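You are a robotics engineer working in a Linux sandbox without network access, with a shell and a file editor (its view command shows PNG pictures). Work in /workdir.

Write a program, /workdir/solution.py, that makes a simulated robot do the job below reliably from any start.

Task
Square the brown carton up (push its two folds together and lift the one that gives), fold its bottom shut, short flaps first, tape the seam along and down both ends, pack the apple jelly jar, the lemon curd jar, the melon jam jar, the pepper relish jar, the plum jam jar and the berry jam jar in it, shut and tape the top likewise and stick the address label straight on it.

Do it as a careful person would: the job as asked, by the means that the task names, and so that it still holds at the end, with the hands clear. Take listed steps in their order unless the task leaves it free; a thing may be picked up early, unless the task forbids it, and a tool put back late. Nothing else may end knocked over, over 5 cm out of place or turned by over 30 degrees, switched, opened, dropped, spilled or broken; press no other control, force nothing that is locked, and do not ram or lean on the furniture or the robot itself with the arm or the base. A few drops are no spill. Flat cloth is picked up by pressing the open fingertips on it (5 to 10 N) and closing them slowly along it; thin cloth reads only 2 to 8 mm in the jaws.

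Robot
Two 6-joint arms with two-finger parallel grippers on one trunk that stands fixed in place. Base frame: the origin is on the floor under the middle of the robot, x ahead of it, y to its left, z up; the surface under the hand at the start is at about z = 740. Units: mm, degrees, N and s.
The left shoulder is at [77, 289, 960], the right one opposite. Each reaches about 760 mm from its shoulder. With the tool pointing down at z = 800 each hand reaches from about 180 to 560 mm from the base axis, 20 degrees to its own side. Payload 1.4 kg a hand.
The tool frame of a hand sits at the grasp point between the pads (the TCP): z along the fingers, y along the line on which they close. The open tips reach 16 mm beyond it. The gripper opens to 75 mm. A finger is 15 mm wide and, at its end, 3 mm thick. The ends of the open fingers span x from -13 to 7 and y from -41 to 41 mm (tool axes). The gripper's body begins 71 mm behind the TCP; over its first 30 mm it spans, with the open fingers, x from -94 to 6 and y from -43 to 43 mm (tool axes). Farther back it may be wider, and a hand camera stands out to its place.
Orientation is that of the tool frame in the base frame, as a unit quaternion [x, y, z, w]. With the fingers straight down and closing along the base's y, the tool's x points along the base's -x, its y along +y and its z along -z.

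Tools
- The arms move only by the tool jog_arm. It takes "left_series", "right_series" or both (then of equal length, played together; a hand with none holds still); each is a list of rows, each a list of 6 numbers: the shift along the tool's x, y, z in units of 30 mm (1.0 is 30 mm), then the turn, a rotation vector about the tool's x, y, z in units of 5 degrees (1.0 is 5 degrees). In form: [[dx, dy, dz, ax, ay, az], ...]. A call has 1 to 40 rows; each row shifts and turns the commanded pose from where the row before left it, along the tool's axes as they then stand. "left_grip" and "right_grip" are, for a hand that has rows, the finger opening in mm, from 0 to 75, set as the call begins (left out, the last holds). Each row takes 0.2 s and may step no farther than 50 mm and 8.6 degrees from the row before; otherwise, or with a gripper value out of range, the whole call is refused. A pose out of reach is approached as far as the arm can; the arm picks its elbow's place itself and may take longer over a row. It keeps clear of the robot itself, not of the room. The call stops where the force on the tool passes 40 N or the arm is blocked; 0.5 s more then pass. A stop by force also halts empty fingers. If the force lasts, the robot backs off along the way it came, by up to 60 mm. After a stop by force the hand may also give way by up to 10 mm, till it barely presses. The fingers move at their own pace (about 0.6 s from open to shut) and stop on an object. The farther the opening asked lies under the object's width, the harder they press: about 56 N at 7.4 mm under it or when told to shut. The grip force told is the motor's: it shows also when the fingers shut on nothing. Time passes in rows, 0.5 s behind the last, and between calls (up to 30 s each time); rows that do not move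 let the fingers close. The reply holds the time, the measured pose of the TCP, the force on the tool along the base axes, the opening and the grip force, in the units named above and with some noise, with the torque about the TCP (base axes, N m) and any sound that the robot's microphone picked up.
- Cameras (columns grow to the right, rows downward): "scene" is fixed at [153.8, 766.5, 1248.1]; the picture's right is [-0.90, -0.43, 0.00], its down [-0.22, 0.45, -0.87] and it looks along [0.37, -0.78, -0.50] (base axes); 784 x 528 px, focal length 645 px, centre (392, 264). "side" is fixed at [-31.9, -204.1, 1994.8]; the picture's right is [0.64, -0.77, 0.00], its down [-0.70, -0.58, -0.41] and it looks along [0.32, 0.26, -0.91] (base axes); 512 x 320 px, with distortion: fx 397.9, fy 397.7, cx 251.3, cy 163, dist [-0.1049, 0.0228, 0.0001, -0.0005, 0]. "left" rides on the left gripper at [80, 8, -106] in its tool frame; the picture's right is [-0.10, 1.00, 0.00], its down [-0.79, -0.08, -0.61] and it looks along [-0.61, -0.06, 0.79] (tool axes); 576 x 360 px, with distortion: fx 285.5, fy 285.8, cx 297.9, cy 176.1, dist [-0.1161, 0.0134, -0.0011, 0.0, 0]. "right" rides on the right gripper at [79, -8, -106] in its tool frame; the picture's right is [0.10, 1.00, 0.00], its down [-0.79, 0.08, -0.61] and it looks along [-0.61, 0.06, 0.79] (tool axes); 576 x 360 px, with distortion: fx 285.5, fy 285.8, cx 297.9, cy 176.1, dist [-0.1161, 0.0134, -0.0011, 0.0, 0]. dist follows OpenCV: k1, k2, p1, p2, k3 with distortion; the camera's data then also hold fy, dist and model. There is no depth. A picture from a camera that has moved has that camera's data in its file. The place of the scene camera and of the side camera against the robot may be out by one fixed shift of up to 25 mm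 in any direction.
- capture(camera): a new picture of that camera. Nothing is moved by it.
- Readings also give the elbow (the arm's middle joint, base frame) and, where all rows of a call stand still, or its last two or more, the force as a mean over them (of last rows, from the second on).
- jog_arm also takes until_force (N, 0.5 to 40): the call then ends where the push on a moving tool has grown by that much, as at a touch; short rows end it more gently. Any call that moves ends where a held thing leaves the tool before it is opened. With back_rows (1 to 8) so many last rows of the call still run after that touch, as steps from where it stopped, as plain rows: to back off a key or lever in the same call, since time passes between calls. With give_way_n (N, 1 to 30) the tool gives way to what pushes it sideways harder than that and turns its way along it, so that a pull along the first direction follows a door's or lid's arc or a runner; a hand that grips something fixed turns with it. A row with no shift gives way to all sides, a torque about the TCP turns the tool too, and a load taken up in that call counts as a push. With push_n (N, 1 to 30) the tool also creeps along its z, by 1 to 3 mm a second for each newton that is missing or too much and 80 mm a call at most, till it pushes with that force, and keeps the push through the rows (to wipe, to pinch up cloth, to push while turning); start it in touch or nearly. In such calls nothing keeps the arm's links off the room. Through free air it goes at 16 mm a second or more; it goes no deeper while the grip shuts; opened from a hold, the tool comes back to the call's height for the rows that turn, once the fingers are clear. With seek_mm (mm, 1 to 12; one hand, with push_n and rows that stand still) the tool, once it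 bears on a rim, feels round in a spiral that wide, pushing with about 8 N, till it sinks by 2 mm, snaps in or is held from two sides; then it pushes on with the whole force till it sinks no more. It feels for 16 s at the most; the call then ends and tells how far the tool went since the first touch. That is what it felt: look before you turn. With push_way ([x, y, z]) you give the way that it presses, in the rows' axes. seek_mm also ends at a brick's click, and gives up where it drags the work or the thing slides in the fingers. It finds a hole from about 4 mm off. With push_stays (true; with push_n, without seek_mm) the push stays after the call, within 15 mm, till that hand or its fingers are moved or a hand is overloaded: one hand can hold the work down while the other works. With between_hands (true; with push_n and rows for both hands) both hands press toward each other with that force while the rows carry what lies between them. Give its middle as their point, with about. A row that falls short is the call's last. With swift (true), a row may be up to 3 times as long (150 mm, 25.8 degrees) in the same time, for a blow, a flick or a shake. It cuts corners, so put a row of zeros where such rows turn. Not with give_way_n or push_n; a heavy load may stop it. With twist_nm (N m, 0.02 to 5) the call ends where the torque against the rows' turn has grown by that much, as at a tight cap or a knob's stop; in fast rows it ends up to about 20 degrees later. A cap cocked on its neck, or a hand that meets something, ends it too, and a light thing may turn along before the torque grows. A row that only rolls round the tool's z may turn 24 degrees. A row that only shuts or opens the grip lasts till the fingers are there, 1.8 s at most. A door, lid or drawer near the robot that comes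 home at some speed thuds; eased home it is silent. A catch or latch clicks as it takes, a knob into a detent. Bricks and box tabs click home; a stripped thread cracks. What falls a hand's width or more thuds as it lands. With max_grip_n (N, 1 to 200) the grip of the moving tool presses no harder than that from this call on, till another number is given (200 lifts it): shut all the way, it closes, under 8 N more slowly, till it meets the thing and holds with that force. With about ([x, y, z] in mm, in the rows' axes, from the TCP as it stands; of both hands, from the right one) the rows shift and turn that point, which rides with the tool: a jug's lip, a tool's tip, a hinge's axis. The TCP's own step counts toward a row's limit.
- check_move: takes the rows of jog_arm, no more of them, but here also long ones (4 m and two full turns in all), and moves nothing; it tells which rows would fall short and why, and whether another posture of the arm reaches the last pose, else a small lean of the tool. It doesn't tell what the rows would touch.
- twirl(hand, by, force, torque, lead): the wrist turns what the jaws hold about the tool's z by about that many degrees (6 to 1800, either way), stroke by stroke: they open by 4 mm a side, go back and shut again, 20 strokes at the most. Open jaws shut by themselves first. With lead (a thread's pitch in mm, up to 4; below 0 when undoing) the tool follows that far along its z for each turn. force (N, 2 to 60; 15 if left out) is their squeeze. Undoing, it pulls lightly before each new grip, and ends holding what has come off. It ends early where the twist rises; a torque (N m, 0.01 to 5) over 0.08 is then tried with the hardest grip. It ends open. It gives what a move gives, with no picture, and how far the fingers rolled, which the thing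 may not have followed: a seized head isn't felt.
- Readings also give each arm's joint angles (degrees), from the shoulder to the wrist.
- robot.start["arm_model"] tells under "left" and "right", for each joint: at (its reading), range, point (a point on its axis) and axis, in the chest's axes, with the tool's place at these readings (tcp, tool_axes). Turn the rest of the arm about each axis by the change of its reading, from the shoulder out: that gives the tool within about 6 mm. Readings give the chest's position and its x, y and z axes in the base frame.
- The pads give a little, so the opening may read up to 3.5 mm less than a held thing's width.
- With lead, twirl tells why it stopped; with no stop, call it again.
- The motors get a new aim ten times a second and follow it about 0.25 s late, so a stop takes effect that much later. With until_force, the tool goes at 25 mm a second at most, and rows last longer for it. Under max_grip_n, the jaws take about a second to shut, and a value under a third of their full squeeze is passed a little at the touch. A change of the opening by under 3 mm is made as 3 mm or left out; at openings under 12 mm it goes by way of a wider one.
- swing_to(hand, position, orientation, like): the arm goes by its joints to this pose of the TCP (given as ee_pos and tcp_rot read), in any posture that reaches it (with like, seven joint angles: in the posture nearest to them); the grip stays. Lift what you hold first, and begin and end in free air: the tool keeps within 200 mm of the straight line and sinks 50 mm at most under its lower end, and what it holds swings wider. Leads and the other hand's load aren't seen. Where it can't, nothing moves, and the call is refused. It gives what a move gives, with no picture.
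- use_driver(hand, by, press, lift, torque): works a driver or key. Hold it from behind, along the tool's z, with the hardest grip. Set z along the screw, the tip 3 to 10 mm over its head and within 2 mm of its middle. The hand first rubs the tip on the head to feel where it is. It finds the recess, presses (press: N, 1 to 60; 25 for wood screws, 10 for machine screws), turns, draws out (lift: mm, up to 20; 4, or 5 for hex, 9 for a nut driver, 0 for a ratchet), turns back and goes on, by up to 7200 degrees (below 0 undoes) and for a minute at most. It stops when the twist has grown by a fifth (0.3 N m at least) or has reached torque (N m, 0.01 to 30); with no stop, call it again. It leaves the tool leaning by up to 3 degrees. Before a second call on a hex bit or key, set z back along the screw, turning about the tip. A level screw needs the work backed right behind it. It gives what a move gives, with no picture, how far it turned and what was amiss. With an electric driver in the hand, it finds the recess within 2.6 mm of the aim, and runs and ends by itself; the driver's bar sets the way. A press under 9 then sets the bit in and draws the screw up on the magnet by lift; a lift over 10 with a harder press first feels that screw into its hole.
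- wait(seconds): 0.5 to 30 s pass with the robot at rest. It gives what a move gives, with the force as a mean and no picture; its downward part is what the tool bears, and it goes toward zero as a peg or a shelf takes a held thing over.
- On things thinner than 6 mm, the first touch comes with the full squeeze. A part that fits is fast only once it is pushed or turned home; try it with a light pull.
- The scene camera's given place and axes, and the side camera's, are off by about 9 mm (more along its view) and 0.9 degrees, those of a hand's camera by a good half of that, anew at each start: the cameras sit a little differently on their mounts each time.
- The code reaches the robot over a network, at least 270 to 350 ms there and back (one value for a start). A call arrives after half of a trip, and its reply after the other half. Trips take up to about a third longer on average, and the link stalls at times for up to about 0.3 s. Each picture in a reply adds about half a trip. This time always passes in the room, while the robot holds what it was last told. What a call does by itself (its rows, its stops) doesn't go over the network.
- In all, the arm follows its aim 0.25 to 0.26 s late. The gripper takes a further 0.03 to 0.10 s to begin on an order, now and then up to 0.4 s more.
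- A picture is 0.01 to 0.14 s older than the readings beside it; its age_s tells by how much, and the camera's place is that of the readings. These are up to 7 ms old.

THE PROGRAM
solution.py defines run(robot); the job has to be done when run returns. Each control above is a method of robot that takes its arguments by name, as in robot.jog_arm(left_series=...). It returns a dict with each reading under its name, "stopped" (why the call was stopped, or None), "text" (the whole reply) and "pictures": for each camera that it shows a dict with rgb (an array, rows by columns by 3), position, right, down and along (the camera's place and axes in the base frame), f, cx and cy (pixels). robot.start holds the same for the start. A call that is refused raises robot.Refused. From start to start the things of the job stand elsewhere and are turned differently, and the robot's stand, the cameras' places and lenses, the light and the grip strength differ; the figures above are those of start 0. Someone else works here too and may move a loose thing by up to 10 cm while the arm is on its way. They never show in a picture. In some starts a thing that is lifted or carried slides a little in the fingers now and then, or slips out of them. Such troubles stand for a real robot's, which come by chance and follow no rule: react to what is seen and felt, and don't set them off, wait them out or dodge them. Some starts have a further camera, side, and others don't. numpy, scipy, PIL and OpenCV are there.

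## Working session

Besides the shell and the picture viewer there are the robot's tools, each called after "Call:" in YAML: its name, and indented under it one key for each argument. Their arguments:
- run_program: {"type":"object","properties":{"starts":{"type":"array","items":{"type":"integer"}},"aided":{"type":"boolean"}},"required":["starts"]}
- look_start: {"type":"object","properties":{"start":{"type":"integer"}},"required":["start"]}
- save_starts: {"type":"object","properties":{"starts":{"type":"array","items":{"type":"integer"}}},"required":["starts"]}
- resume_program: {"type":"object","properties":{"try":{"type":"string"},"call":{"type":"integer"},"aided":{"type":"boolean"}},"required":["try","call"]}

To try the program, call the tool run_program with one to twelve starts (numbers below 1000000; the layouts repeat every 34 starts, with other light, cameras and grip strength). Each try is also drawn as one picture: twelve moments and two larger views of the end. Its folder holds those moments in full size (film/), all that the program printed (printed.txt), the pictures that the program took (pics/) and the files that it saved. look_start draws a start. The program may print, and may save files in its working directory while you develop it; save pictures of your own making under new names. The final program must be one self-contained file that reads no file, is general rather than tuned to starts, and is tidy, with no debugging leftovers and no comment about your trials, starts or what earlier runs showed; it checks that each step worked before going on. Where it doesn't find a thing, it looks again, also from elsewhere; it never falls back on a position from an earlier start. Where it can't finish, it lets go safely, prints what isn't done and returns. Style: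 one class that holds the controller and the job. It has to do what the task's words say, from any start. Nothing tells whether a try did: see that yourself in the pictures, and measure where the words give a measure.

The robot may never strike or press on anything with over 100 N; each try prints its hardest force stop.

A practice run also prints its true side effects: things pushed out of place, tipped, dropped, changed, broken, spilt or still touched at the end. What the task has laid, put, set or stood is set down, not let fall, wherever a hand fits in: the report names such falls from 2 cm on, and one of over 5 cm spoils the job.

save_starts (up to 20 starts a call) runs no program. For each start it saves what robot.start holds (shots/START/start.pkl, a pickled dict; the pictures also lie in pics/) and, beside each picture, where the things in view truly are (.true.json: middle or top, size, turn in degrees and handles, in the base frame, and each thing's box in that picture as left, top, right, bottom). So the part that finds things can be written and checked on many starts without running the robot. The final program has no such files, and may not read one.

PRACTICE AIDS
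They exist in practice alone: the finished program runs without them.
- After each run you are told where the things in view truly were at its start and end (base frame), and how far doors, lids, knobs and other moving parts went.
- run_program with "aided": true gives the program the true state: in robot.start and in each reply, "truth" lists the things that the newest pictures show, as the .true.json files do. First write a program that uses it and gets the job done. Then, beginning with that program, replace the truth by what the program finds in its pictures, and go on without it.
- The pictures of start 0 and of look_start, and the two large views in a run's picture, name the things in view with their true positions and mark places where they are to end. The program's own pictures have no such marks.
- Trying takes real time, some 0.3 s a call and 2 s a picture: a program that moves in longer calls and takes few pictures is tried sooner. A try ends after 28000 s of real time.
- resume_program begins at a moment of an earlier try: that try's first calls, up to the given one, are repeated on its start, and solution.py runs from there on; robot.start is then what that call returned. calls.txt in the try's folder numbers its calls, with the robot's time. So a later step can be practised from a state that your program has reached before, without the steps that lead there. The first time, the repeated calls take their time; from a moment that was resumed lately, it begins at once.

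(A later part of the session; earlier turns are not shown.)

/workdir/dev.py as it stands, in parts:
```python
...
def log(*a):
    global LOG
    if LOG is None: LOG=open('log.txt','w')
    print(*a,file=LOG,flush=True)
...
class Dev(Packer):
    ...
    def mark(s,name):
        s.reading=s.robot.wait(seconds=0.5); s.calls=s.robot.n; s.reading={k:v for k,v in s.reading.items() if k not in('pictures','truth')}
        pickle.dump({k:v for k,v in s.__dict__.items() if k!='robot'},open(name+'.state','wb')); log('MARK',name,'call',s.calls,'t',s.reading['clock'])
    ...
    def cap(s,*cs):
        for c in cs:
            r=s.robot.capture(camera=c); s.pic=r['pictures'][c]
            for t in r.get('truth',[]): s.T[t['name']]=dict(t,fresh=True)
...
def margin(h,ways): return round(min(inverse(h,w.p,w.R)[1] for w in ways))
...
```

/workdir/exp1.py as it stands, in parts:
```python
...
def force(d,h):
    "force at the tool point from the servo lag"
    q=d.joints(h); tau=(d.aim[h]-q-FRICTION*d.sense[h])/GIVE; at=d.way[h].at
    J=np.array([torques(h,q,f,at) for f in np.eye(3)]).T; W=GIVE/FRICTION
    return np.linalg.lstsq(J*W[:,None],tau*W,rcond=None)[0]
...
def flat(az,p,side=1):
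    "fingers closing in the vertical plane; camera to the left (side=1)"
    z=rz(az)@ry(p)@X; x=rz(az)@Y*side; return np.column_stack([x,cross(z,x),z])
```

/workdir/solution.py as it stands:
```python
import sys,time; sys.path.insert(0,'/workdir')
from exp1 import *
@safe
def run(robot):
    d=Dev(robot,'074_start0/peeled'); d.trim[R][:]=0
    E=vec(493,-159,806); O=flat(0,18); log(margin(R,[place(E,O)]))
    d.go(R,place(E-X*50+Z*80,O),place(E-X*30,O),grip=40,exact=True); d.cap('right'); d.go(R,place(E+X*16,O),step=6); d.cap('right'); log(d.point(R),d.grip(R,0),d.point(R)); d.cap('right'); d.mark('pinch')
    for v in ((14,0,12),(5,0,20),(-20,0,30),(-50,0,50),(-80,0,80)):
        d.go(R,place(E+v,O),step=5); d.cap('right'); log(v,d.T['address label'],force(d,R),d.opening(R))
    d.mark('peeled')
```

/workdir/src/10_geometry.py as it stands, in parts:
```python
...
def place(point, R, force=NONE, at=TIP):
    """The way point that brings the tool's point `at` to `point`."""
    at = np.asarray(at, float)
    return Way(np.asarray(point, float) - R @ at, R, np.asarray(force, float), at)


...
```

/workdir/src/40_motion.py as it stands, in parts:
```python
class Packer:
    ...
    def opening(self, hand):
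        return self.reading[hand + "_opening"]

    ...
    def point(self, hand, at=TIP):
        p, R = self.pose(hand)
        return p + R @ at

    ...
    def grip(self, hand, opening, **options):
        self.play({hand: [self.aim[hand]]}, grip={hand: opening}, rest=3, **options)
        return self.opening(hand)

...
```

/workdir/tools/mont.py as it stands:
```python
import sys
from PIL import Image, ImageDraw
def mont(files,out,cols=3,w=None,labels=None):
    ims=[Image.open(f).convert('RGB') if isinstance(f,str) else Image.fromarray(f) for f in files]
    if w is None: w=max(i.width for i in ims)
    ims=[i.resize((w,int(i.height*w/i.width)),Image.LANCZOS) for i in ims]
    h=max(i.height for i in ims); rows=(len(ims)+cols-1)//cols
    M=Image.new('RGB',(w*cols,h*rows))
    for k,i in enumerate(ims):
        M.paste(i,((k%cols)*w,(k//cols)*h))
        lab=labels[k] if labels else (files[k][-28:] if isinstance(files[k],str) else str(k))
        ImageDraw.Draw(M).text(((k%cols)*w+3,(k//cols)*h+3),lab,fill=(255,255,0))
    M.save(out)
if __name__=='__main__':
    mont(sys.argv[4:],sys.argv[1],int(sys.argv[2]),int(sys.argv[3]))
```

```bash
cd /workdir; for r in 036 041 042 045 050 054 055 056; do echo "=== $r"; sed -n '3,200p' runs/${r}_start0/solution.py; done
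```

```text
=== 036
N0=43
@safe
def run(robot):
    d=fresh(robot); d.robot.n=N0+3; d.see('dragged')
    c=d.T['brown carton']['centre']; opencarton(d,c[0],c[1]+105)
    d.swing({R:place([330,-280,950],DOWN),L:place([330,380,950],DOWN)})
    d.see('lying',('scene','side')); o,F,th=tube(d.T); log(o,th); d.mark('lying'); h=R
    e,n,a=F.T; beta=30; droop=15
    P=o+150*(cos(th)*e+sin(th)*n)+75*e+a*(126-22)
    O=turn(-e*droop)@turn(Z*beta)@frame(-a,n*1.0)
    if O[:,0]@e<0: O=O@rz(180)
    at=vec(-3,0,8); log(P,margin(h,[place(P+a*50,O,at=at),place(P,O,at=at)]))
    d.swing({h:place(P+a*60+Z*70+e*40,O,at=at)},grip={h:40}); d.go(h,place(P+a*45,O,at=at),exact=True); d.go(h,place(P,O,at=at),step=8); d.see('around',('scene','right'))
    log(d.grip(h,0)); d.see('pinched'); d.holding=h
    P1=vec(460,20,740+251-22)
    for t in (.2,.4,.6,.8,1):
        d.go(h,place(P*(1-t)+P1*t+Z*(60*sin(180*t)+10*t),turn(-e*(90-droop)*t)@O,at=at),step=12); d.see(t)
    d.go(h,d.shifted(h,[0,0,-14]),step=5); d.see('down'); d.holding=None
    d.grip(h,30); d.go(h,d.shifted(h,-50*d.way[h].R[:,2])); d.see('standing',('scene','side')); log(*tube(d.T)); d.mark('standing')
=== 041
@safe
def run(robot):
    d=Dev(robot,'039_start0/pinch'); at=vec(-3,0,8)
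    d.go(R,place([330,-260,1020],lean(20,35)))
    d.go(L,d.shifted(L,[0,0,8]),d.shifted(L,[-15,-65,8]),d.shifted(L,[-15,-65,0]),step=8); d.see('moved'); d.mark('pinch')
    o,F,th=tube(d.T); e,n,a=F.T
    B=o+210*e+a*47.5
    def tip(th,phi,r=62,off=0,F=0,G=0):
        s=cos(th)*e+sin(th)*n; inn=-(sin(th)*e-cos(th)*n)
        u=a*cos(phi)+inn*sin(phi); w=inn*cos(phi)-a*sin(phi)
        return place(B+s*80+u*r-w*(9+off),aimed(np.interp(th,[45,90],[45,70]),np.interp(phi,[0,90],[45,25]),-inn),w*F+inn*G,at=CORE)
    log(margin(R,[tip(t,0) for t in (46,60,90)]+[tip(90,p) for p in (45,90,120)]))
    d.swing({R:tip(th,0,off=30)},grip={R:0}); d.settle(R)
    for t,p,f,g in ((th,0,1,0),(60,3,2,0),(75,7,3,0),(86,10,3,0),(90,20,4,0),(90,30,4,0),(90,50,4,0.5),(90,70,4,1),(90,85,4,2),(90,100,4,2),(90,115,4,1),(90,130,4,0)):
        d.go(R,tip(t,p,F=f,G=g),step=6); d.see((t,p)); log('      F',force(d,R))
    d.go(R,*[tip(90,p) for p in (110,90,70,50,30)],step=6); d.see('back'); d.mark('flap1')
=== 042
@safe
def run(robot):
    d=Dev(robot,'041_start0/flap1'); at=vec(-3,0,8)
    d.go(R,d.shifted(R,[-10,-90,50]))
    d.grip(L,40); d.go(L,d.shifted(L,[0,15,50]),place([340,260,1030],lean(0,20))); d.see('free'); c,e,n,a=boxof(d)
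    def tip(h,p,**k):
        out=-e*SIDE[h]
        return flapway(c,out,a,105,47.5,p,aimed(-SIDE[h]*70,np.interp(p,[0,90],[45,20]),out),**k)
    P=c-77*n+e*75+a*(126-22); O=turn(n*20)@frame(-a,n)
    if O[:,0]@e<0: O=O@rz(180)
    log(margin(R,[place(P+Z*50,O,at=at),place(P,O,at=at)]))
    d.swing({R:place(P+Z*50+e*15,O,at=at)},grip={R:40}); d.settle(R); d.go(R,place(P,O,at=at),step=10); log(d.grip(R,0)); d.see('pinch'); d.mark('pinchR')
    c,e,n,a=boxof(d)
    d.swing({L:tip(L,0,off=35)},grip={L:0}); d.settle(L)
    for p in (0,15,30,50,70,90,105,118):
        d.go(L,tip(L,p,F=min(3,p/8)),step=6); d.see(p); log('      F',force(d,L))
    d.go(L,*[tip(L,p) for p in (110,90,70,50,30)],step=6); d.see('back'); d.mark('shorts')
    def long(h,out,p,**k):
        return flapway(c,out,a,77,51.5,p,aimed(-SIDE[h]*75,35,-e*SIDE[h]),side=-e*SIDE[h]*55,r=60,**k)
    log(margin(L,[long(L,n,p,off=15) for p in (0,45,90)]))
    w=long(L,n,0,off=20); d.go(L,d.shifted(L,[0,10,50]),Way(w.p+Z*45,w.R),w,exact=True)
    for p in (0,15,30,50,70,85,92):
        d.go(L,long(L,n,p,F=min(5,p/6),off=-3),step=6); d.see(p); log('      F',force(d,L))
    d.mark('back')
    d.grip(R,40); d.go(R,d.shifted(R,[0,-15,45])); d.see('R free')
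    w=long(R,-n,0,off=20); d.go(R,Way(w.p+Z*45,w.R),w,exact=True,grip=0)
    for p in (0,15,30,50,70,85,92):
        d.go(R,long(R,-n,p,F=min(5,p/6),off=-3),step=6); d.see(p); log('      F',force(d,R))
    d.mark('longs')
    d.move({L:[long(L,n,p) for p in (80,60,40)],R:[long(R,-n,p) for p in (80,60,40)]},step=5); d.move({h:[d.shifted(h,[-20,SIDE[h]*100,50])] for h in HANDS}); d.see('released'); d.mark('released')
=== 045
@safe
def run(robot):
    d=Dev(robot,'042_start0/shorts'); c,e,n,a=boxof(d)
    def tip(p,**k): return flapway(c,-e,a,106.5,47.5,p,aimed(-72,64,-e),r=30,side=n*15,**k)
    log(margin(L,[tip(p) for p in (60,95)]))
    d.go(L,tip(40,off=10),tip(60),tip(80,F=3),tip(90,F=5),step=6); d.see('L holds')
    d.grip(R,40); d.go(R,d.shifted(R,[0,-15,50])); d.see('R free'); c,e,n,a=boxof(d)
    O=turn(-e*-20)@frame(-a,-e); log(O)
    def both(h,y,F=0): return place(c+a*(49.5+h)-n*25+e*y,O,-a*F)
    log(margin(R,[both(80,7),both(0,0)]))
    d.swing({R:both(95,20)},grip={R:75}); d.go(R,both(45,7),exact=True); d.see('above',('scene','right'))
    d.go(R,both(24,6,1),both(13,3,2.5),both(3,1,4),step=5); d.see('both',('scene','right'))
    d.go(L,d.shifted(L,[0,10,15]),d.shifted(L,[0,90,60]),step=8); d.see('L free'); d.mark('both'); c,e,n,a=boxof(d)
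    def long(h,out,p,y=55,**k):
        return flapway(c,out,a,77,51.5,p,aimed(-SIDE[h]*80,45,-e*SIDE[h]),side=-e*SIDE[h]*y,r=60,**k)
    log(margin(L,[long(L,n,p,off=15) for p in (0,45,90)]))
    w=long(L,n,0,off=20); d.go(L,Way(w.p+[0,90,10],w.R),w,exact=True)
    for p in (0,15,30,50,65):
        d.go(L,long(L,n,p,F=min(4,p/6),off=-3),step=6); d.see(p); log('      F',force(d,L))
    d.go(R,both(20,0),both(95,30)); d.see('R up')
    d.go(L,long(L,n,80,F=4,off=-3),long(L,n,92,F=7,off=-3),step=6); d.see('back'); d.mark('back'); c,e,n,a=boxof(d)
    w=long(R,-n,0,off=20); d.go(R,Way(w.p+Z*50,w.R),w,exact=True,grip=0)
    for p in (0,15,30,50,70,85,92):
        d.go(R,long(R,-n,p,F=min(5,p/6),off=-3),step=6); d.see(p); log('      F',force(d,R))
    d.mark('longs')
    d.move({L:[long(L,n,p) for p in (80,60,40)],R:[long(R,-n,p) for p in (80,60,40)]},step=5); d.move({h:[d.shifted(h,[-20,SIDE[h]*100,50])] for h in HANDS}); d.see('released'); d.mark('released')
=== 050
@safe
def run(robot):
    d=Dev(robot,'045_start0/both'); c,e,n,a=boxof(d); at=vec(-3,0,8)
    O=turn(-e*-20)@frame(-a,-e)
    def both(h,y,F=0): return place(c+a*(49.5+h)-n*25+e*y,O,-a*F)
    def pf(p,back=0,dl=22):
        u=a*cos(p)-n*sin(p); z=e*cos(dl)-u*sin(dl)
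        return place(c+n*77+a*51.5+u*50-e*90-z*back,frame(z,cross(z,-u)),at=at)
    d.go(L,d.shifted(L,[0,40,10]),pf(0,60),pf(0,40),exact=True,grip=30); d.go(L,pf(0),step=8); log(d.grip(L,0)); d.see('pinched')
    d.go(L,*[pf(p) for p in range(10,61,10)],step=6); d.see(60)
    d.go(R,both(20,0),both(95,30),both(110,150)); d.see('R up')
    d.go(L,pf(50),pf(38)); d.grip(L,30); d.go(L,pf(38,45)); d.see('L free'); c,e,n,a=boxof(d)
    def long(h,out,p,y=0,**k):
        return flapway(c,out,a,77,51.5,p,aimed(-SIDE[h]*60,50,-e*SIDE[h]),side=-e*SIDE[h]*y,r=58,**k)
    w=long(L,n,33,off=20,y=15); d.go(L,Way(w.p+[0,100,20],w.R),w,exact=True,grip=0)
    for p in (33,45,60,75,90):
        w=long(L,n,p,y=15,F=4 if p>33 else 0,off=-1); d.go(L,w._replace(force=w.force-a*(2 if p<90 else 4)),step=6); d.see(p)
    d.mark('back'); c,e,n,a=boxof(d)
    w=long(R,-n,0,off=20); d.go(R,Way(w.p+[0,-100,50],w.R),w,exact=True,grip=0)
    for p in (0,15,30,50,70,85,92):
        d.go(R,long(R,-n,p,y=15,F=min(5,p/5),off=-1),step=6); d.see(p); log('      F',force(d,R))
    d.move({L:[long(L,n,p,y=15) for p in (80,60,40)],R:[long(R,-n,p,y=15) for p in (80,60,40)]},step=5); d.move({h:[d.shifted(h,[-20,SIDE[h]*100,50])] for h in HANDS}); d.see('released'); d.mark('released')
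=== 054
@safe
def run(robot):
    d=Dev(robot,'050_start0/back'); c,e,n,a=boxof(d)
    def long(h,out,p,y=0,t=50,az=60,**k):
        return flapway(c,out,a,77,51.5,p,aimed(-SIDE[h]*az,t,-e*SIDE[h]),side=-e*SIDE[h]*y,r=np.interp(p,[60,90],[64,55]),**k)
    hold=long(L,n,90,y=35,t=22,az=70,F=7,off=-1); log(margin(L,[hold]))
    d.go(L,hold,step=6); d.see('upright'); hold=d.way[L]
    w=long(R,-n,0,y=20,off=20); d.go(R,Way(w.p+[0,-100,50],w.R),w,exact=True,grip=0)
    log(force(d,L),hold.force); d.robot.spy=lambda kw,r:(d.spy(kw,r),r['stopped'] and log(r['stopped']))
    for p in (0,8,18,30,50,70,85,92):
        w=long(R,-n,p,y=20,t=np.interp(p,[30,90],[50,30]),F=min(6,p/3),off=-1); f=-a*9-n*(w.force@n)*.7
        d.move({R:[w],L:[hold._replace(force=f)]},step=6); d.see(p); log('      F',force(d,L),force(d,R))
    d.mark('flat')
=== 055
@safe
def run(robot):
    d=Dev(robot,'054_start0/flat'); c,e,n,a=boxof(d)
    def long(h,out,p,y=0,t=50,az=60,**k):
        return flapway(c,out,a,77,51.5,p,aimed(-SIDE[h]*az,t,-e*SIDE[h]),side=-e*SIDE[h]*y,r=np.interp(p,[60,90],[64,55]),**k)
    d.go(R,long(R,-n,65,y=25,t=38,F=4)); d.see('R65')
    d.go(L,long(L,n,70,y=40,t=22,az=70,F=2),long(L,n,45,y=50,t=22,az=70),step=6); d.go(L,d.shifted(L,[0,90,50]),place([330,400,1000],lean(0,15))); d.see('L free')
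    d.go(R,long(R,-n,80,y=25,t=30,F=5),long(R,-n,90,y=25,t=25,F=6),step=6); d.see('R90')
    d.go(R,long(R,-n,70,y=25,t=30,F=2),long(R,-n,45,y=25,t=30),step=6); d.go(R,d.shifted(R,[0,-20,50])); d.see('R free',('scene','side')); d.mark('half'); c,e,n,a=boxof(d)
    O=turn(n*-30)@frame(-a,n)
    if O[:,0]@e<0: O=O@rz(180)
    if O[:,2]@e>0: O=turn(n*60)@O
    def strad(h,F=0): return place(c+a*(53.5+h)+e*80,O,-a*F)
    log(O,margin(R,[strad(70),strad(0)]))
    d.go(R,strad(75),exact=True,grip=60); d.see('above',('scene','right'))
    for h,F in((45,1),(30,3),(15,6),(5,9),(0,11)): d.go(R,strad(h,F),step=5); d.see(h); log('      F',force(d,R))
    d.mark('straddle')
    c=np.array([404,452,769.]); G=rz(5); p=c+G@[-70,-17,-4]; O=G@DOWN; com=vec(-90,17,0)
    d.swing({L:Way(p+Z*110,O)},grip={L:75}); d.go(L,Way(p+Z*50,O),exact=True); d.go(L,Way(p,O),step=10); log(d.grip(L,0)); d.holding=L
    d.load[L]=(3.8,com); d.go(L,Way(p+Z*25,O),step=8); d.cap('left'); log(d.T['red tape gun'])
    roll=c+G@[33,8,0]; G=rz(-40); c=roll-G@[33,8,0]; p=c+G@[-70,-17,-4]; O=G@DOWN
    d.go(L,Way(p+Z*25,O)); d.load[L]=(0,com); d.go(L,Way(p,O),step=5); d.holding=None; d.grip(L,75); d.go(L,Way(p+Z*110,O)); d.cap('left'); t=d.T['red tape gun']; log(t)
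    c=np.array(t['centre']); G=rz(t['yaw']); T=ry(-15)@DOWN@rz(180); O=G@T; p=c+G@[-65,-17,-8]; log(margin(L,[Way(p,O),Way(p+Z*110,O)]))
    d.swing({L:Way(p+Z*110,O)}); d.go(L,Way(p+Z*50,O),exact=True); d.go(L,Way(p,O),step=10); log(d.grip(L,0)); d.holding=L; d.cap('left'); t=d.T['red tape gun']; log(t)
    P,Q=d.pose(L); c=np.array(t['centre']); G=rz(t['yaw']); d.gunR=Q.T@G; d.roller=Q.T@(c+G@[141.5,-50.5,0]-P); d.load[L]=(3.8,Q.T@(c+G@[20,0,0]-P))
    d.go(L,Way(p+Z*150,O),step=10); d.cap('left','scene'); log(d.T['red tape gun'],d.gunR,d.roller); d.mark('gun')
=== 056
@safe
def run(robot):
    d=Dev(robot,'055_start0/gun')
    d.go(R,d.shifted(R,[0,0,20]),d.shifted(R,[10,-70,45]),step=8)
    def gun(p,az,lam,F=NONE): return place(p,gunR(az,lam)@d.gunR.T,F,d.roller)
    w=gun([330,330,960],100,15); log(margin(L,[w]))
    d.swing({L:w}); d.see('hang',('scene','side','left')); c,e,n,a=boxof(d); log(d.T['red tape gun'],gun_true(d.T,gunR(100,15)))
    def long(h,out,p,y=0,t=50,az=60,**k):
        return flapway(c,out,a,77,51.5,p,aimed(-SIDE[h]*az,t,-e*SIDE[h]),side=-e*SIDE[h]*y,r=62,**k)
    w=long(R,-n,40,y=20,t=35,off=15); d.go(R,Way(w.p+[0,-110,20],w.R),w,exact=True,grip=0)
    for p,F in((50,2),(65,4),(80,7),(92,9)): d.go(R,long(R,-n,p,y=20,t=30,F=F),step=6); d.see(p); log('      F',force(d,R))
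    d.go(R,long(R,-n,70,y=20,t=30,F=2),long(R,-n,45,y=20,t=35),step=6); d.go(R,d.shifted(R,[0,-20,20])); d.see('R free',('scene','side')); c,e,n,a=boxof(d)
    O=frame(-a*cos(45)-e*sin(45),n)
    if O[:,0]@e<0: O=O@rz(180)
    def strad(h,F=0): return place(c+a*(53.5+h)+e*85,O,-a*F)
    log(O,margin(R,[strad(62),strad(0)]))
    d.go(R,strad(62),exact=True,grip=75); d.see('above',('scene','right'))
    for h,F in((40,1),(28,4),(15,7),(5,9),(0,11)): d.go(R,strad(h,F),step=5); d.see(h); log('      F',force(d,R))
    d.mark('straddle')
```

```bash
cd /workdir; for r in 057 059 063 064 069 070 071 072 074; do echo "=== $r"; sed -n '3,200p' runs/${r}_start0/solution.py; done; cat tools/l.sh; cat tools/last.sh
```

```text
=== 057
@safe
def run(robot):
    d=Dev(robot,'056_start0/straddle'); c,e,n,a=boxof(d); az=atan(-e[1],-e[0])
    def at(s,h,lam,F=NONE): return gunway(d,L,c-e*s+a*h,az,lam,F)
    def see(t,cams=('scene',)): d.see(t,cams); gunlog(d,L,c,e,n,a)
    log([margin(L,[at(s,66,20)]) for s in(-100,20,100)])
    d.go(L,at(150,110,20),at(25,90,20),exact=True); see('above',('scene','side','left'))
    d.go(L,at(25,66,20,-a*6),step=5); see('down',('scene','left'))
    for s in (45,70,95):
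        d.go(L,at(s,66,20,-a*6-e*1),step=5); see(s,('scene','left'))
    d.mark('end')
    d.go(L,at(112,62,35,-a*4+e*2),at(119,50,50,e*4),step=4); see('edge')
    for h in (30,10,-10): d.go(L,at(119,h,60,e*4),step=5); see(h)
    d.go(L,at(150,-10,60),step=5); see('off',('scene','side','left'))
    d.go(L,at(200,40,40),step=5); see('away',('scene','side','left'))
=== 059
@safe
def run(robot):
    d=Dev(robot,'057_start0/end'); c,e,n,a=boxof(d); az=atan(-e[1],-e[0])
    def at(s,h,lam,F=NONE): return gunway(d,L,c-e*s+a*h,az,lam,F)
    def see(t,cams=('scene',)): d.see(t,cams); gunlog(d,L,c,e,n,a)
    d.go(L,at(150,45,25),at(150,25,50),step=6,exact=True); gunfix(d,L); see('out')
    d.go(L,at(135,32,50),step=4,exact=True); gunfix(d,L); see('near'); d.mark('near')
    for s in (124,120,116,112): d.go(L,at(s,32,50),step=3); see(s)
    d.go(L,at(112,15,50),step=3); see('down')
    d.go(L,at(135,15,50),step=3); see('off'); 
    for f in (1,2,3.5):
        d.go(L,at(120,35,50),at(120,35,50,e*f),step=4); see(('F',f)); d.go(L,at(120,10,50,e*f),step=4); see(('F',f)); d.go(L,at(135,10,50),step=4); see('off')
    d.mark('low')
    for lam in (35,20,5,-10): d.go(L,at(135,10,lam),step=4); see(('lam',lam))
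    for s in (160,185,210,240): d.go(L,at(s,10,10),step=4); see(('s',s))
=== 063
@safe
def run(robot):
    d=Dev(robot,'059_start0/low'); c,e,n,a=boxof(d); az=atan(-e[1],-e[0])
    def at(s,h,lam,F=NONE,y=0): return gunway(d,L,c-e*s+a*h+n*y,az,lam,F)
    def see(t,cams=('scene',)): d.see(t,cams); gunlog(d,L,c,e,n,a)
    d.go(L,at(230,30,30),at(260,110,15),step=10); see('snap',('scene','side'))
    d.go(R,d.shifted(R,[0,0,0]),d.shifted(R,[0,-10,60]),step=8)
    O=lean(az-102,73,-100)
    def hold(h,F=NONE): return place(c-e*5-n*57+a*(54+h),O,F)
    log(margin(R,[hold(60),hold(0)])); d.swing({R:hold(70)},grip={R:0}); d.go(R,hold(25),exact=True); d.go(R,hold(0,-a*2),step=5); w=lean_on(d,R,hold(0,-a*3),2); w=lean_on(d,R,w._replace(force=-a*9)); see('hold',('scene','side')); log(force(d,R),d.point(R)-c,w.p+w.R@w.at-c)
    hold=w
    d.go(L,at(150,110,15,y=15),at(0,100,15,y=15),at(-150,100,10)); d.go(L,at(-145,10,10),exact=True); gunfix(d,L); d.go(L,at(-135,8,10),exact=True); see('near',('scene','side')); d.mark('near')
    def both(w,**k): d.move({L:[w],R:[hold._replace(force=-a*9-e*(w.force@e)*.5)]},**k)
    both(at(-121,8,10,-e*1.5),step=3); see('touch')
    both(at(-121,8,10,-e*4.5),step=3); see('press')
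    both(at(-121,25,10,-e*4.5),step=3); see('up')
    both(at(-121,42,10,-e*4.5),step=3); see('up')
    both(at(-123,42,10),step=3); d.go(L,at(-128,74,14),at(-100,74,18),step=5); see('over',('scene','side'))
    d.go(L,at(-97,65,18,-a*2),at(-97,65,18,-a*5),step=3); see('top')
    for s in (-50,0,50,88): d.go(L,at(s,65,18,-a*5),step=6); see(s)
    d.go(L,at(92,67,18),at(105,75,25),at(130,70,40),at(132,38,50),step=5); see('round')
    both(at(121,36,50,e*1.5),step=3); both(at(121,36,50,e*4.5),step=3); see('press'); both(at(121,8,50,e*4.5),step=3); see('down'); both(at(123,8,50),step=3)
    d.go(L,at(230,30,30),at(260,110,15),step=10); see('snap',('scene','side'))
    d.go(R,d.shifted(R,[0,0,0]),d.shifted(R,[0,0,60]),step=8); d.swing({R:place([330,-250,1000],lean(20,35))}); see('free',('scene','side','right')); d.mark('taped')
=== 064
@safe
def run(robot):
    d=Dev(robot,'063_start0/taped')
    G=rz(-41); T=ry(-15)@DOWN@rz(180); p=vec(398,463,769)+G@[-65,-17,-8]; O=G@T
    d.swing({L:Way(p+Z*130,O)}); d.go(L,Way(p+Z*20,O),exact=True); d.load[L]=(0,NONE); d.go(L,Way(p,O),step=4); d.holding=None; d.grip(L,75); d.go(L,Way(p+Z*130,O)); d.see('gun down',('scene','left')); log(d.T['red tape gun'])
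    d.swing({L:place([350,330,960],lean(-40,35))}); d.mark('nogun')
    for k in (0,1):
        d.see('look',('scene','side')); c,e,n,a=boxof(d); e=unit(e*[1,1,0]); log(c,e,a)
        P=c-a*(0,20)[k]
        log([margin(h,[sq(h,P,e,58)]) for h in HANDS])
        d.move({h:[Way(w.p+Z*40,w.R),w] for h in HANDS for w in [sq(h,P,e,58,off=30)]},grip={L:40,R:40}); d.settle(L,R)
        d.move({h:[sq(h,P,e,58,off=3),sq(h,P,e,58,F=4.5)] for h in HANDS},step=4); d.see('squeeze'); log([(d.point(h)-P,force(d,h)) for h in HANDS])
        Q=vec(410,40,(819,814)[k]); top=(902,872)[k]
        def at(t,z,F=4.5):
            az=atan(e[1],e[0])*(1-t)-90*t; M=P*(1-t)+Q*t; M[2]=z
            return {h:[sq(h,M,rz(az)[:,0],58-90*t,F=F)] for h in HANDS}
        for t,z in ((0,P[2]+20),(.2,top),(.45,top+5),(.7,top-10),(1,Q[2]+15),(1,Q[2]-4)):
            d.move(at(t,z),step=8,swing=3); d.see((t,z)); log([force(d,h) for h in HANDS])
        d.move(at(1,Q[2]-2,0),step=4); d.move({h:[sq(h,Q,-Y,-32,off=30),sq(h,Q+Z*50,-Y,0,off=50)] for h in HANDS},step=8); d.see('free'); d.mark(f'flip{k}')
=== 069
@safe
def run(robot):
    d=Dev(robot,'065_start0/flip0')
    for k,(b0,b1,half) in enumerate(((62,-28,(126.5,53.5,77)),(62,-28,None))):
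        d.see('look',('scene','side')); c,e,n,a=boxof(d); e=unit(e*[1,1,0]); log(c,e,a)
        P=c-n*15 if k==0 else c-a*22
        pts=np.array([c+n*i*77+a*j for i in(-1,1) for j in(53.5,-126.5)])-P; m=cross(Z,e); pts=np.column_stack([pts@m,pts[:,2]])
        d.move({h:[sq(h,P+Z*20,e,b0/2,off=35),sq(h,P,e,b0,off=20)] for h in HANDS},grip={L:50,R:50}); d.settle(L,R)
        d.move({h:[sq(h,P,e,b0,off=5),sq(h,P,e,b0,F=8,off=1)] for h in HANDS},step=4); d.see('squeeze'); log([(d.point(h)-P,force(d,h)) for h in HANDS])
        Q=vec(440,0,0)
        def at(t,up,F=8,off=1):
            az=atan(e[1],e[0])*(1-t)-90*t; M=P*(1-t)+Q*t; M[2]=740+up-(pts[:,1]*cos(90*t)-pts[:,0]*sin(90*t)).min()
            return {h:[sq(h,M,rz(az)[:,0],b0+(b1-b0)*t,F=F,off=off)] for h in HANDS}
        def seq(*l): return {h:sum((x[h] for x in l),[]) for h in HANDS}
        d.move(at(0,12),step=6); d.see('up')
        for t0 in (0,.5):
            d.move(seq(*[at(t,12) for t in np.arange(.1,.55,.1)+t0]),step=8,swing=3); d.see(t0+.5); log([(d.point(h),force(d,h)) for h in HANDS])
        d.move(at(1,-3),step=4); d.see('down')
        d.move(seq(at(1,-2,0,4),at(1,0,0,20),at(1,30,0,40)),step=8); d.see('free'); d.mark(f'flip{k+1}')
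=== 070
@safe
def run(robot):
    d=Dev(robot,'069_start0/flip1')
    for k,(b0,b1) in ((1,(58,-32)),):
        d.see('look',('scene','side')); c,e,n,a=boxof(d); e=unit(e*[1,1,0]); log(c,e,a)
        P=c-n*15 if k==0 else c-a*22
        pts=np.array([c+n*i*77+a*j for i in(-1,1) for j in(53.5,-126.5)])-P; m=cross(Z,e); pts=np.column_stack([pts@m,pts[:,2]])
        d.move({h:[sq(h,P+Z*20,e,b0/2,off=35),sq(h,P,e,b0,off=20)] for h in HANDS},grip={L:50,R:50}); d.settle(L,R)
        d.move({h:[sq(h,P,e,b0,off=5),sq(h,P,e,b0,F=8,off=1)] for h in HANDS},step=4); d.see('squeeze'); log([(d.point(h)-P,force(d,h)) for h in HANDS])
        Q=vec(400,50,0)
        def at(t,up,F=8,off=1):
            s=min(1,2*t); az=atan(e[1],e[0])*(1-s)-90*s; M=P*(1-s)+Q*s; M[2]=740+up-(pts[:,1]*cos(90*t)-pts[:,0]*sin(90*t)).min()
            return {h:[sq(h,M,rz(az)[:,0],b0+(b1-b0)*t,F=F,off=off)] for h in HANDS}
        def seq(*l): return {h:sum((x[h] for x in l),[]) for h in HANDS}
        d.move(at(0,12),step=6); d.see('up')
        for t0 in (0,.5):
            d.move(seq(*[at(t,12) for t in np.arange(.1,.55,.1)+t0]),step=8,swing=3); d.see(t0+.5); log([(d.point(h),force(d,h)) for h in HANDS])
        d.move(at(1,-3),step=4); d.see('down')
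        d.move(seq(at(1,-2,0,4),at(1,0,0,20),at(1,60,0,40)),step=8); d.see('free')
        d.move({h:[place([380,50+SIDE[h]*260,960],tl(h,10))] for h in HANDS}); d.see('up',('scene','side')); d.mark(f'flip{k+1}')
=== 071
@safe
def run(robot):
    d=Dev(robot,'070_start0/flip2')
    d.see('look',('scene','side')); c,e,n,a=boxof(d); e=unit(e*[1,1,0]); n=cross(Z,e); log(c,e,n)
    O=lean(atan(-e[1],-e[0]),20); P=c-n*77+e*40; P[2]=895
    d.swing({R:place(P+Z*70-e*0,O,at=NONE)},grip={R:40}); d.go(R,place(P,O,at=NONE),exact=True); log(d.grip(R,0))
    P=vec(385-77,-60,897); O=lean(90,20); d.go(R,place(P,O,at=NONE),step=8); d.grip(R,40); d.go(R,place(P+Z*70,O,at=NONE)); d.see('moved',('scene','side')); d.mark('moved')
    J={k:np.array(t['centre']) for k,t in d.T.items() if 'jar' in k}
    for name,t,s,k in (('berry',35,-58,1),('plum',35,-58,-1)):
        key=[q for q in J if name in q][0]; P=J.pop(key); pickjar(d,R,P,t,J.values())
        c,e,n,a=boxof(d); e=unit(e*[1,1,0]); n=cross(Z,e); az=atan(-e[1],-e[0])
        def at(s,m,z,t,side=0): return place(vec(*(c+e*s+n*m)[:2],z),turn(e*side)@lean(az,t),at=JAT)
        def show(tag):
            d.see(tag); q=d.point(R,JAT)-c; j=np.array(d.T[key]['centre'])-boxof(d)[0]; log('    tcp',vec(q@e,q@n,q[2]+c[2]),'F',force(d,R),'jar',vec(j@e,j@n,d.T[key]['centre'][2]),d.T[key]['tilt'],d.T[key]['fresh'],'box',boxof(d)[0]-c)
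        w=d.way[R]; d.go(R,w._replace(p=vec(w.p[0]-60,w.p[1]+30,940))); d.swing({R:at(s,0,975,t)}); d.go(R,at(s,0,930,t),exact=True); show('entry')
        d.go(R,at(s,0,850,t),step=10); show('mid'); d.go(R,at(s,0,800,t),step=10); show('low')
        d.go(R,at(s,k*34,797,t,-k*6),step=6); show('side'); d.load[R]=(0,JAT); d.go(R,at(s,k*34,783,t,-k*6),step=5); show('down'); d.holding=None
        d.grip(R,60); d.go(R,at(s,k*34,830,t,-k*6),at(s,0,880,t),at(s,0,975,t),step=10); d.see('out',('side','right')); show('out')
    d.mark('two')
=== 072
@safe
def run(robot):
    d=Dev(robot,'071_start0/moved')
    d.see('look',('scene','side')); world(d)
    J={k:np.array(t['centre']) for k,t in d.T.items() if 'jar' in k}
    for name,s,k in (('berry',-1,1),('plum',-1,-1),('melon',1,1),('pepper',1,-1),('lemon',-1,0),('apple',1,0)):
        tilt=lambda s:np.interp(s,[-60,-40,0,37,60],[33,25,0,-18,-27])
        key=[q for q in J if name in q][0]; J.pop(key); P=np.array(d.T[key]['centre']); t=tilt(39*s); t0=time.time(); pickjar(d,R,P,t,J.values(),z=775)
        def at(s,m,z,t,side=0,at=JAT): return place(vec(*(c+e*s+n*m)[:2],z),turn(e*side)@lean(az,t),at=at)
        def show(tag,cams=('scene',)):
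            d.see(tag,cams); q=d.point(R,JAT)-c; j=np.array(d.T[key]['centre'])-boxof(d)[0]; log('    tcp',vec(q@e,q@n,q[2]+c[2]),'F',force(d,R),'jar',vec(j@e,j@n,d.T[key]['centre'][2]),d.T[key]['tilt'],d.T[key]['fresh'],'box',boxof(d)[0]-c)
        c,e,n,a=boxof(d); e=unit(e*[1,1,0]); n=cross(Z,e); az=atan(-e[1],-e[0]); world(d,but=[key])
        d.travel(R,at(-15,0,975,22)); d.go(R,at(-15,0,935,20),exact=True)
        s0=39*s; m0=k*4
        d.go(R,at(s0*.8 if s<0 else 10,0,860,t if s<0 else -2),at(s0,m0,812,t),step=10,exact=True); show('low')
        d.load[R]=(0,JAT); d.go(R,at(s0,m0,779,t),step=5); show('down'); d.holding=None; d.carried[R]=np.zeros((0,4))
        d.grip(R,58); d.go(R,at(s0,m0,822,t),step=10)
        if k:
            A=vec(s0,m0); B=vec(79*s,49*k); u=unit(B-A); p0=A-u*38; p1=B-u*27
            d.grip(R,0); d.go(R,at(*p0,806,tilt(p0[0]),at=TIP),exact=True); d.go(R,at(*p0,768,tilt(p0[0]),at=TIP),step=10); show('beside')
            d.go(R,*[at(*p,768,tilt(p[0]),-k*w,at=TIP) for p,w in zip(np.linspace(p0,p1,5)[1:],(2,4,6,8))],step=5); show('pushed'); p=p1-u*12; d.go(R,at(*p,775,tilt(p[0]),at=TIP))
        d.go(R,at(s0*.8 if s<0 else 10,0,860,t if s<0 else -2),at(-15,0,930,20),at(-15,0,965,22),step=10); show('out',('scene','side','right')); world(d)
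        log('TIME',time.time()-t0)
    d.mark('packed')
=== 074
@safe
def run(robot):
    d=Dev(robot,'065_start0/flip0')
    d.see('look',('scene','side')); world(d,180); c,e,n,a=boxof(d); e=unit(e*[1,1,0]); n=cross(Z,e)
    # push the box to the left
    O=lean(90,50); d.travel(L,place([300,420,960],lean(0,20)))
    d.travel(R,place(c+e*135-Z*10,O),grip=60); d.go(R,place(c+e*105-Z*10,O),place(c-e*25-Z*10,O),place(c+e*10,O),step=8); d.see('pushed',('scene','side')); world(d,180)
    E=vec(493,-159,815); O=flat(0,35); log(margin(R,[place(E,O)]))
    d.travel(R,place(E-X*30+Z*5,O),grip=30,exact=True); d.go(R,place(E+X*16,O),step=6,exact=True); d.cap('right'); log(d.grip(R,0)); d.cap('right'); d.mark('pinch')
    for v in ((14,0,8),(10,0,20),(10,0,40),(15,0,70),(15,0,110),(0,0,150)):
        d.go(R,place(E+v,O),step=5); d.cap('right','scene'); log(v,d.T['address label'],force(d,R),d.opening(R))
    d.mark('peeled')
#!/bin/bash
W=${W:-200} /workdir/tools/last.sh "$@" | sed 's/array//g; s/np.float64//g; s/ [a-z]bf=-*[0-9]*//g; s/ [a-z]w=[0-9]*//g; s/  */ /g'
#!/bin/bash
# usage: last.sh cam cols width [first n]
R=$(ls -dt /workdir/runs/* | head -1); echo $R
[ -n "$NOLOG" ] || cut -c1-${W:-210} $R/log.txt
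[ -n "$1" ] && python3 /workdir/tools/mont.py /workdir/tmp/m.png $2 $3 $(ls $R/pics/*_$1.png | grep -v /000_ | tail -${4:-16})
```

View /workdir/start0/pics/000_scene.png

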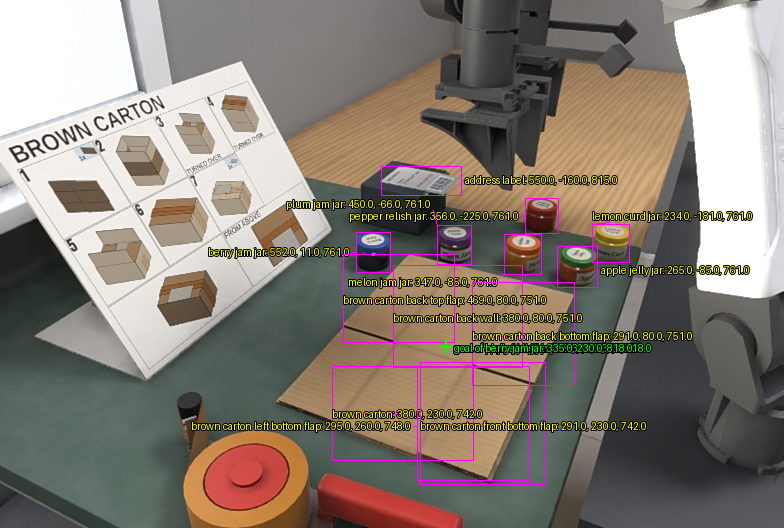

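```bash
cd /workdir; cat > solution.py <<'E'
import sys,time; sys.path.insert(0,'/workdir')
from exp1 import *
@safe
def run(robot):
    d=Dev(robot,'074_start0/peeled'); d.trim[R][:]=0
    E=vec(493,-159,806); O=flat(0,33); log(margin(R,[place(E,O),place(E-X*30,O),place(E-X*40+Z*80,O)]))
    d.go(R,place(E-X*40+Z*80,O),place(E-X*30,O),grip=44,exact=True); d.cap('right','scene'); log(d.point(R))
    d.go(R,place(E+X*14,O),step=6); d.cap('right','scene'); log(d.point(R),d.grip(R,0),d.point(R)); d.cap('right','scene'); d.mark('pinch')
    for v in ((14,0,12),(5,0,20),(-20,0,30),(-40,0,50),(-50,0,90),(-50,0,130)):
        d.go(R,place(E+v,O),step=5); d.cap('right','scene'); log(v,d.T['address label'],force(d,R),d.opening(R))
    d.mark('peeled')
E
```

```text
(no output)
```

Call:
resume_program:
  try: "074_start0"
  call: 524
  aided: true

```text
start 0: the program ran to its end; ended at 936 s after 30 calls; force stops 0; side effects: parcel label is still touched; picture: runs/076_start0/film.png
truly, at the start (base frame, mm): brown carton middle [380.0, 230.0, 742.0], turned -90.0 degrees; apple jelly jar middle [265.0, -85.0, 761.0], turned -99.0 degrees; brown carton inside top [335.0, 230.0, 818.0], turned -90.0 degrees; lemon curd jar middle [234.0, -181.0, 761.0], turned -174.0 degrees; melon jam jar middle [347.0, -85.0, 761.0], turned -81.0 degrees; pepper relish jar middle [356.0, -225.0, 761.0], turned -9.0 degrees; plum jam jar middle [450.0, -66.0, 761.0], turned -143.0 degrees; berry jam jar middle [552.0, 11.0, 761.0], turned 52.0 degrees; address label middle [550.0, -160.0, 815.0], turned -90.0 degrees; brown carton back bottom flap middle [291.0, 80.0, 751.0], turned to 0.0 degrees (shut 90.0, open 0.0); brown carton back wall middle [380.0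, 80.0, 751.0], turned to 178.0 degrees (shut 90.0, open 0.0); brown carton right bottom flap middle [295.0, 50.0, 744.0], turned to -0.0 degrees (shut 90.0, open 0.0); brown carton right wall middle [380.0, 50.0, 744.0], turned to 2.0 degrees (shut 90.0, open 0.0); brown carton front bottom flap middle [291.0, 230.0, 742.0], turned to 0.0 degrees (shut 90.0, open 0.0); brown carton back top flap middle [469.0, 80.0, 751.0], turned to 0.0 degrees (shut 90.0, open 0.0); brown carton left bottom flap middle [295.0, 260.0, 748.0], turned to 0.0 degrees (shut 90.0, open 0.0)
truly, at the end (base frame, mm): brown carton middle [336.0, 132.0, 866.0], turned -87.0 degrees; apple jelly jar middle [265.0, -85.0, 761.0], turned -99.0 degrees; brown carton inside top [412.0, 136.0, 911.0], turned -87.0 degrees; lemon curd jar middle [234.0, -181.0, 761.0], turned -174.0 degrees; melon jam jar middle [355.0, -401.0, 761.0], turned -136.0 degrees; pepper relish jar middle [356.0, -225.0, 761.0], turned -9.0 degrees; plum jam jar middle [454.0, -405.0, 761.0], turned 171.0 degrees; berry jam jar middle [556.0, -376.0, 761.0], turned 9.0 degrees; address label middle [470.0, -161.0, 913.0], turned -91.0 degrees; brown carton right wall middle [418.0, 26.0, 866.0], turned to 87.4 degrees (shut 90.0, open 0.0); brown carton right bottom flap middle [418.0, 64.0, 913.0], turned to 89.7 degrees (shut 90.0, open 0.0); label feeder middle [576.0, -159.0, 777.0], turned -90.0 degrees; brown carton left wall middle [408.0, 239.0, 866.0], turned to 87.4 degrees (shut 90.0, open 0.0); brown carton right top flap middle [418.0, 26.0, 782.0], turned to 0.8 degrees (shut 90.0, open 0.0); red tape gun middle [393.0, 455.0, 769.0], turned -42.0 degrees; brown carton left bottom flap middle [408.0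, 201.0, 913.0], turned to 89.7 degrees (shut 90.0, open 0.0)
truly, parts that move: brown carton back bottom flap turns from 90 (shut) to 0 (open) degrees: 0 at the start, 0 to 0 on the way, 0 at the end; brown carton back wall turns from 90 (shut) to 0 (open) degrees: 178 at the start, 178 to 178 on the way, 178 at the end; brown carton right bottom flap turns from 90 (shut) to 0 (open) degrees: -0 at the start, -0 to 89.7 on the way, 89.7 at the end; brown carton right wall turns from 90 (shut) to 0 (open) degrees: 2 at the start, 2 to 87.4 on the way, 87.4 at the end; brown carton front bottom flap turns from 90 (shut) to 0 (open) degrees: 0 at the start, 0 to 0 on the way, 0 at the end; brown carton back top flap turns from 90 (shut) to 0 (open) degrees: 0 at the start, 0 to 0 on the way, 0 at the end; brown carton left bottom flap turns from 90 (shut) to 0 (open) degrees: 0 at the start, 0 to 89.7 on the way, 89.7 at the end; brown carton left wall turns from 90 (shut) to 0 (open) degrees: 87.4 at the start, 87.4 to 87.4 on the way, 87.4 at the end
```

```bash
cd /workdir; tools/l.sh right 3 500 9
```

```text
/workdir/runs/076_start0
resumed 074_start0/peeled drift [([ 0.2, 0.2, -0.1]), ([ 0. , 0.1, -0.1])]
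15
[ 462.7 -158.5 805.8]
[ 504.7 -158. 806.1] 0.3 [ 513.1 -156.1 818.1]
MARK pinch call 535 t 913.7
(14, 0, 12) {'name': 'address label', 'centre': [553.0, -159.0, 827.0], 'size': [76.0, 114.0, 0.0], 'yaw': -91.0, 'tilt': 4, 'foot_top_z': [815.0, 839.0], 'fresh': True} [ 0.5 0. -0.4] 0.3
(5, 0, 20) {'name': 'address label', 'centre': [535.0, -160.0, 826.0], 'size': [76.0, 114.0, 0.0], 'yaw': -91.0, 'tilt': 2, 'foot_top_z': [815.0, 838.0], 'fresh': True} [ 5.6 1.3 -3.7] 0.3
(-20, 0, 30) {'name': 'address label', 'centre': [508.0, -161.0, 831.0], 'size': [76.0, 114.0, 0.0], 'yaw': -91.0, 'tilt': 15, 'foot_top_z': [815.0, 848.0], 'fresh': True} [ 9.3 2.6 -6.4] 0.3
(-40, 0, 50) {'name': 'address label', 'centre': [486.0, -162.0, 842.0], 'size': [76.0, 114.0, 0.0], 'yaw': -91.0, 'tilt': 29, 'foot_top_z': [815.0, 869.0], 'fresh': True} [10.3 2.8 -6.9] 0.3
(-50, 0, 90) {'name': 'address label', 'centre': [470.0, -161.0, 873.0], 'size': [76.0, 114.0, 0.0], 'yaw': -91.0, 'tilt': 45, 'foot_top_z': [835.0, 912.0], 'fresh': True} [ 8. 2.2 -5. ] 0.3
(-50, 0, 130) {'name': 'address label', 'centre': [470.0, -161.0, 912.0], 'size': [76.0, 114.0, 0.0], 'yaw': -91.0, 'tilt': 45, 'foot_top_z': [874.0, 951.0], 'fresh': True} [ 6.8 1.8 -4.2] 0.3
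MARK peeled call 554 t 935.8
```

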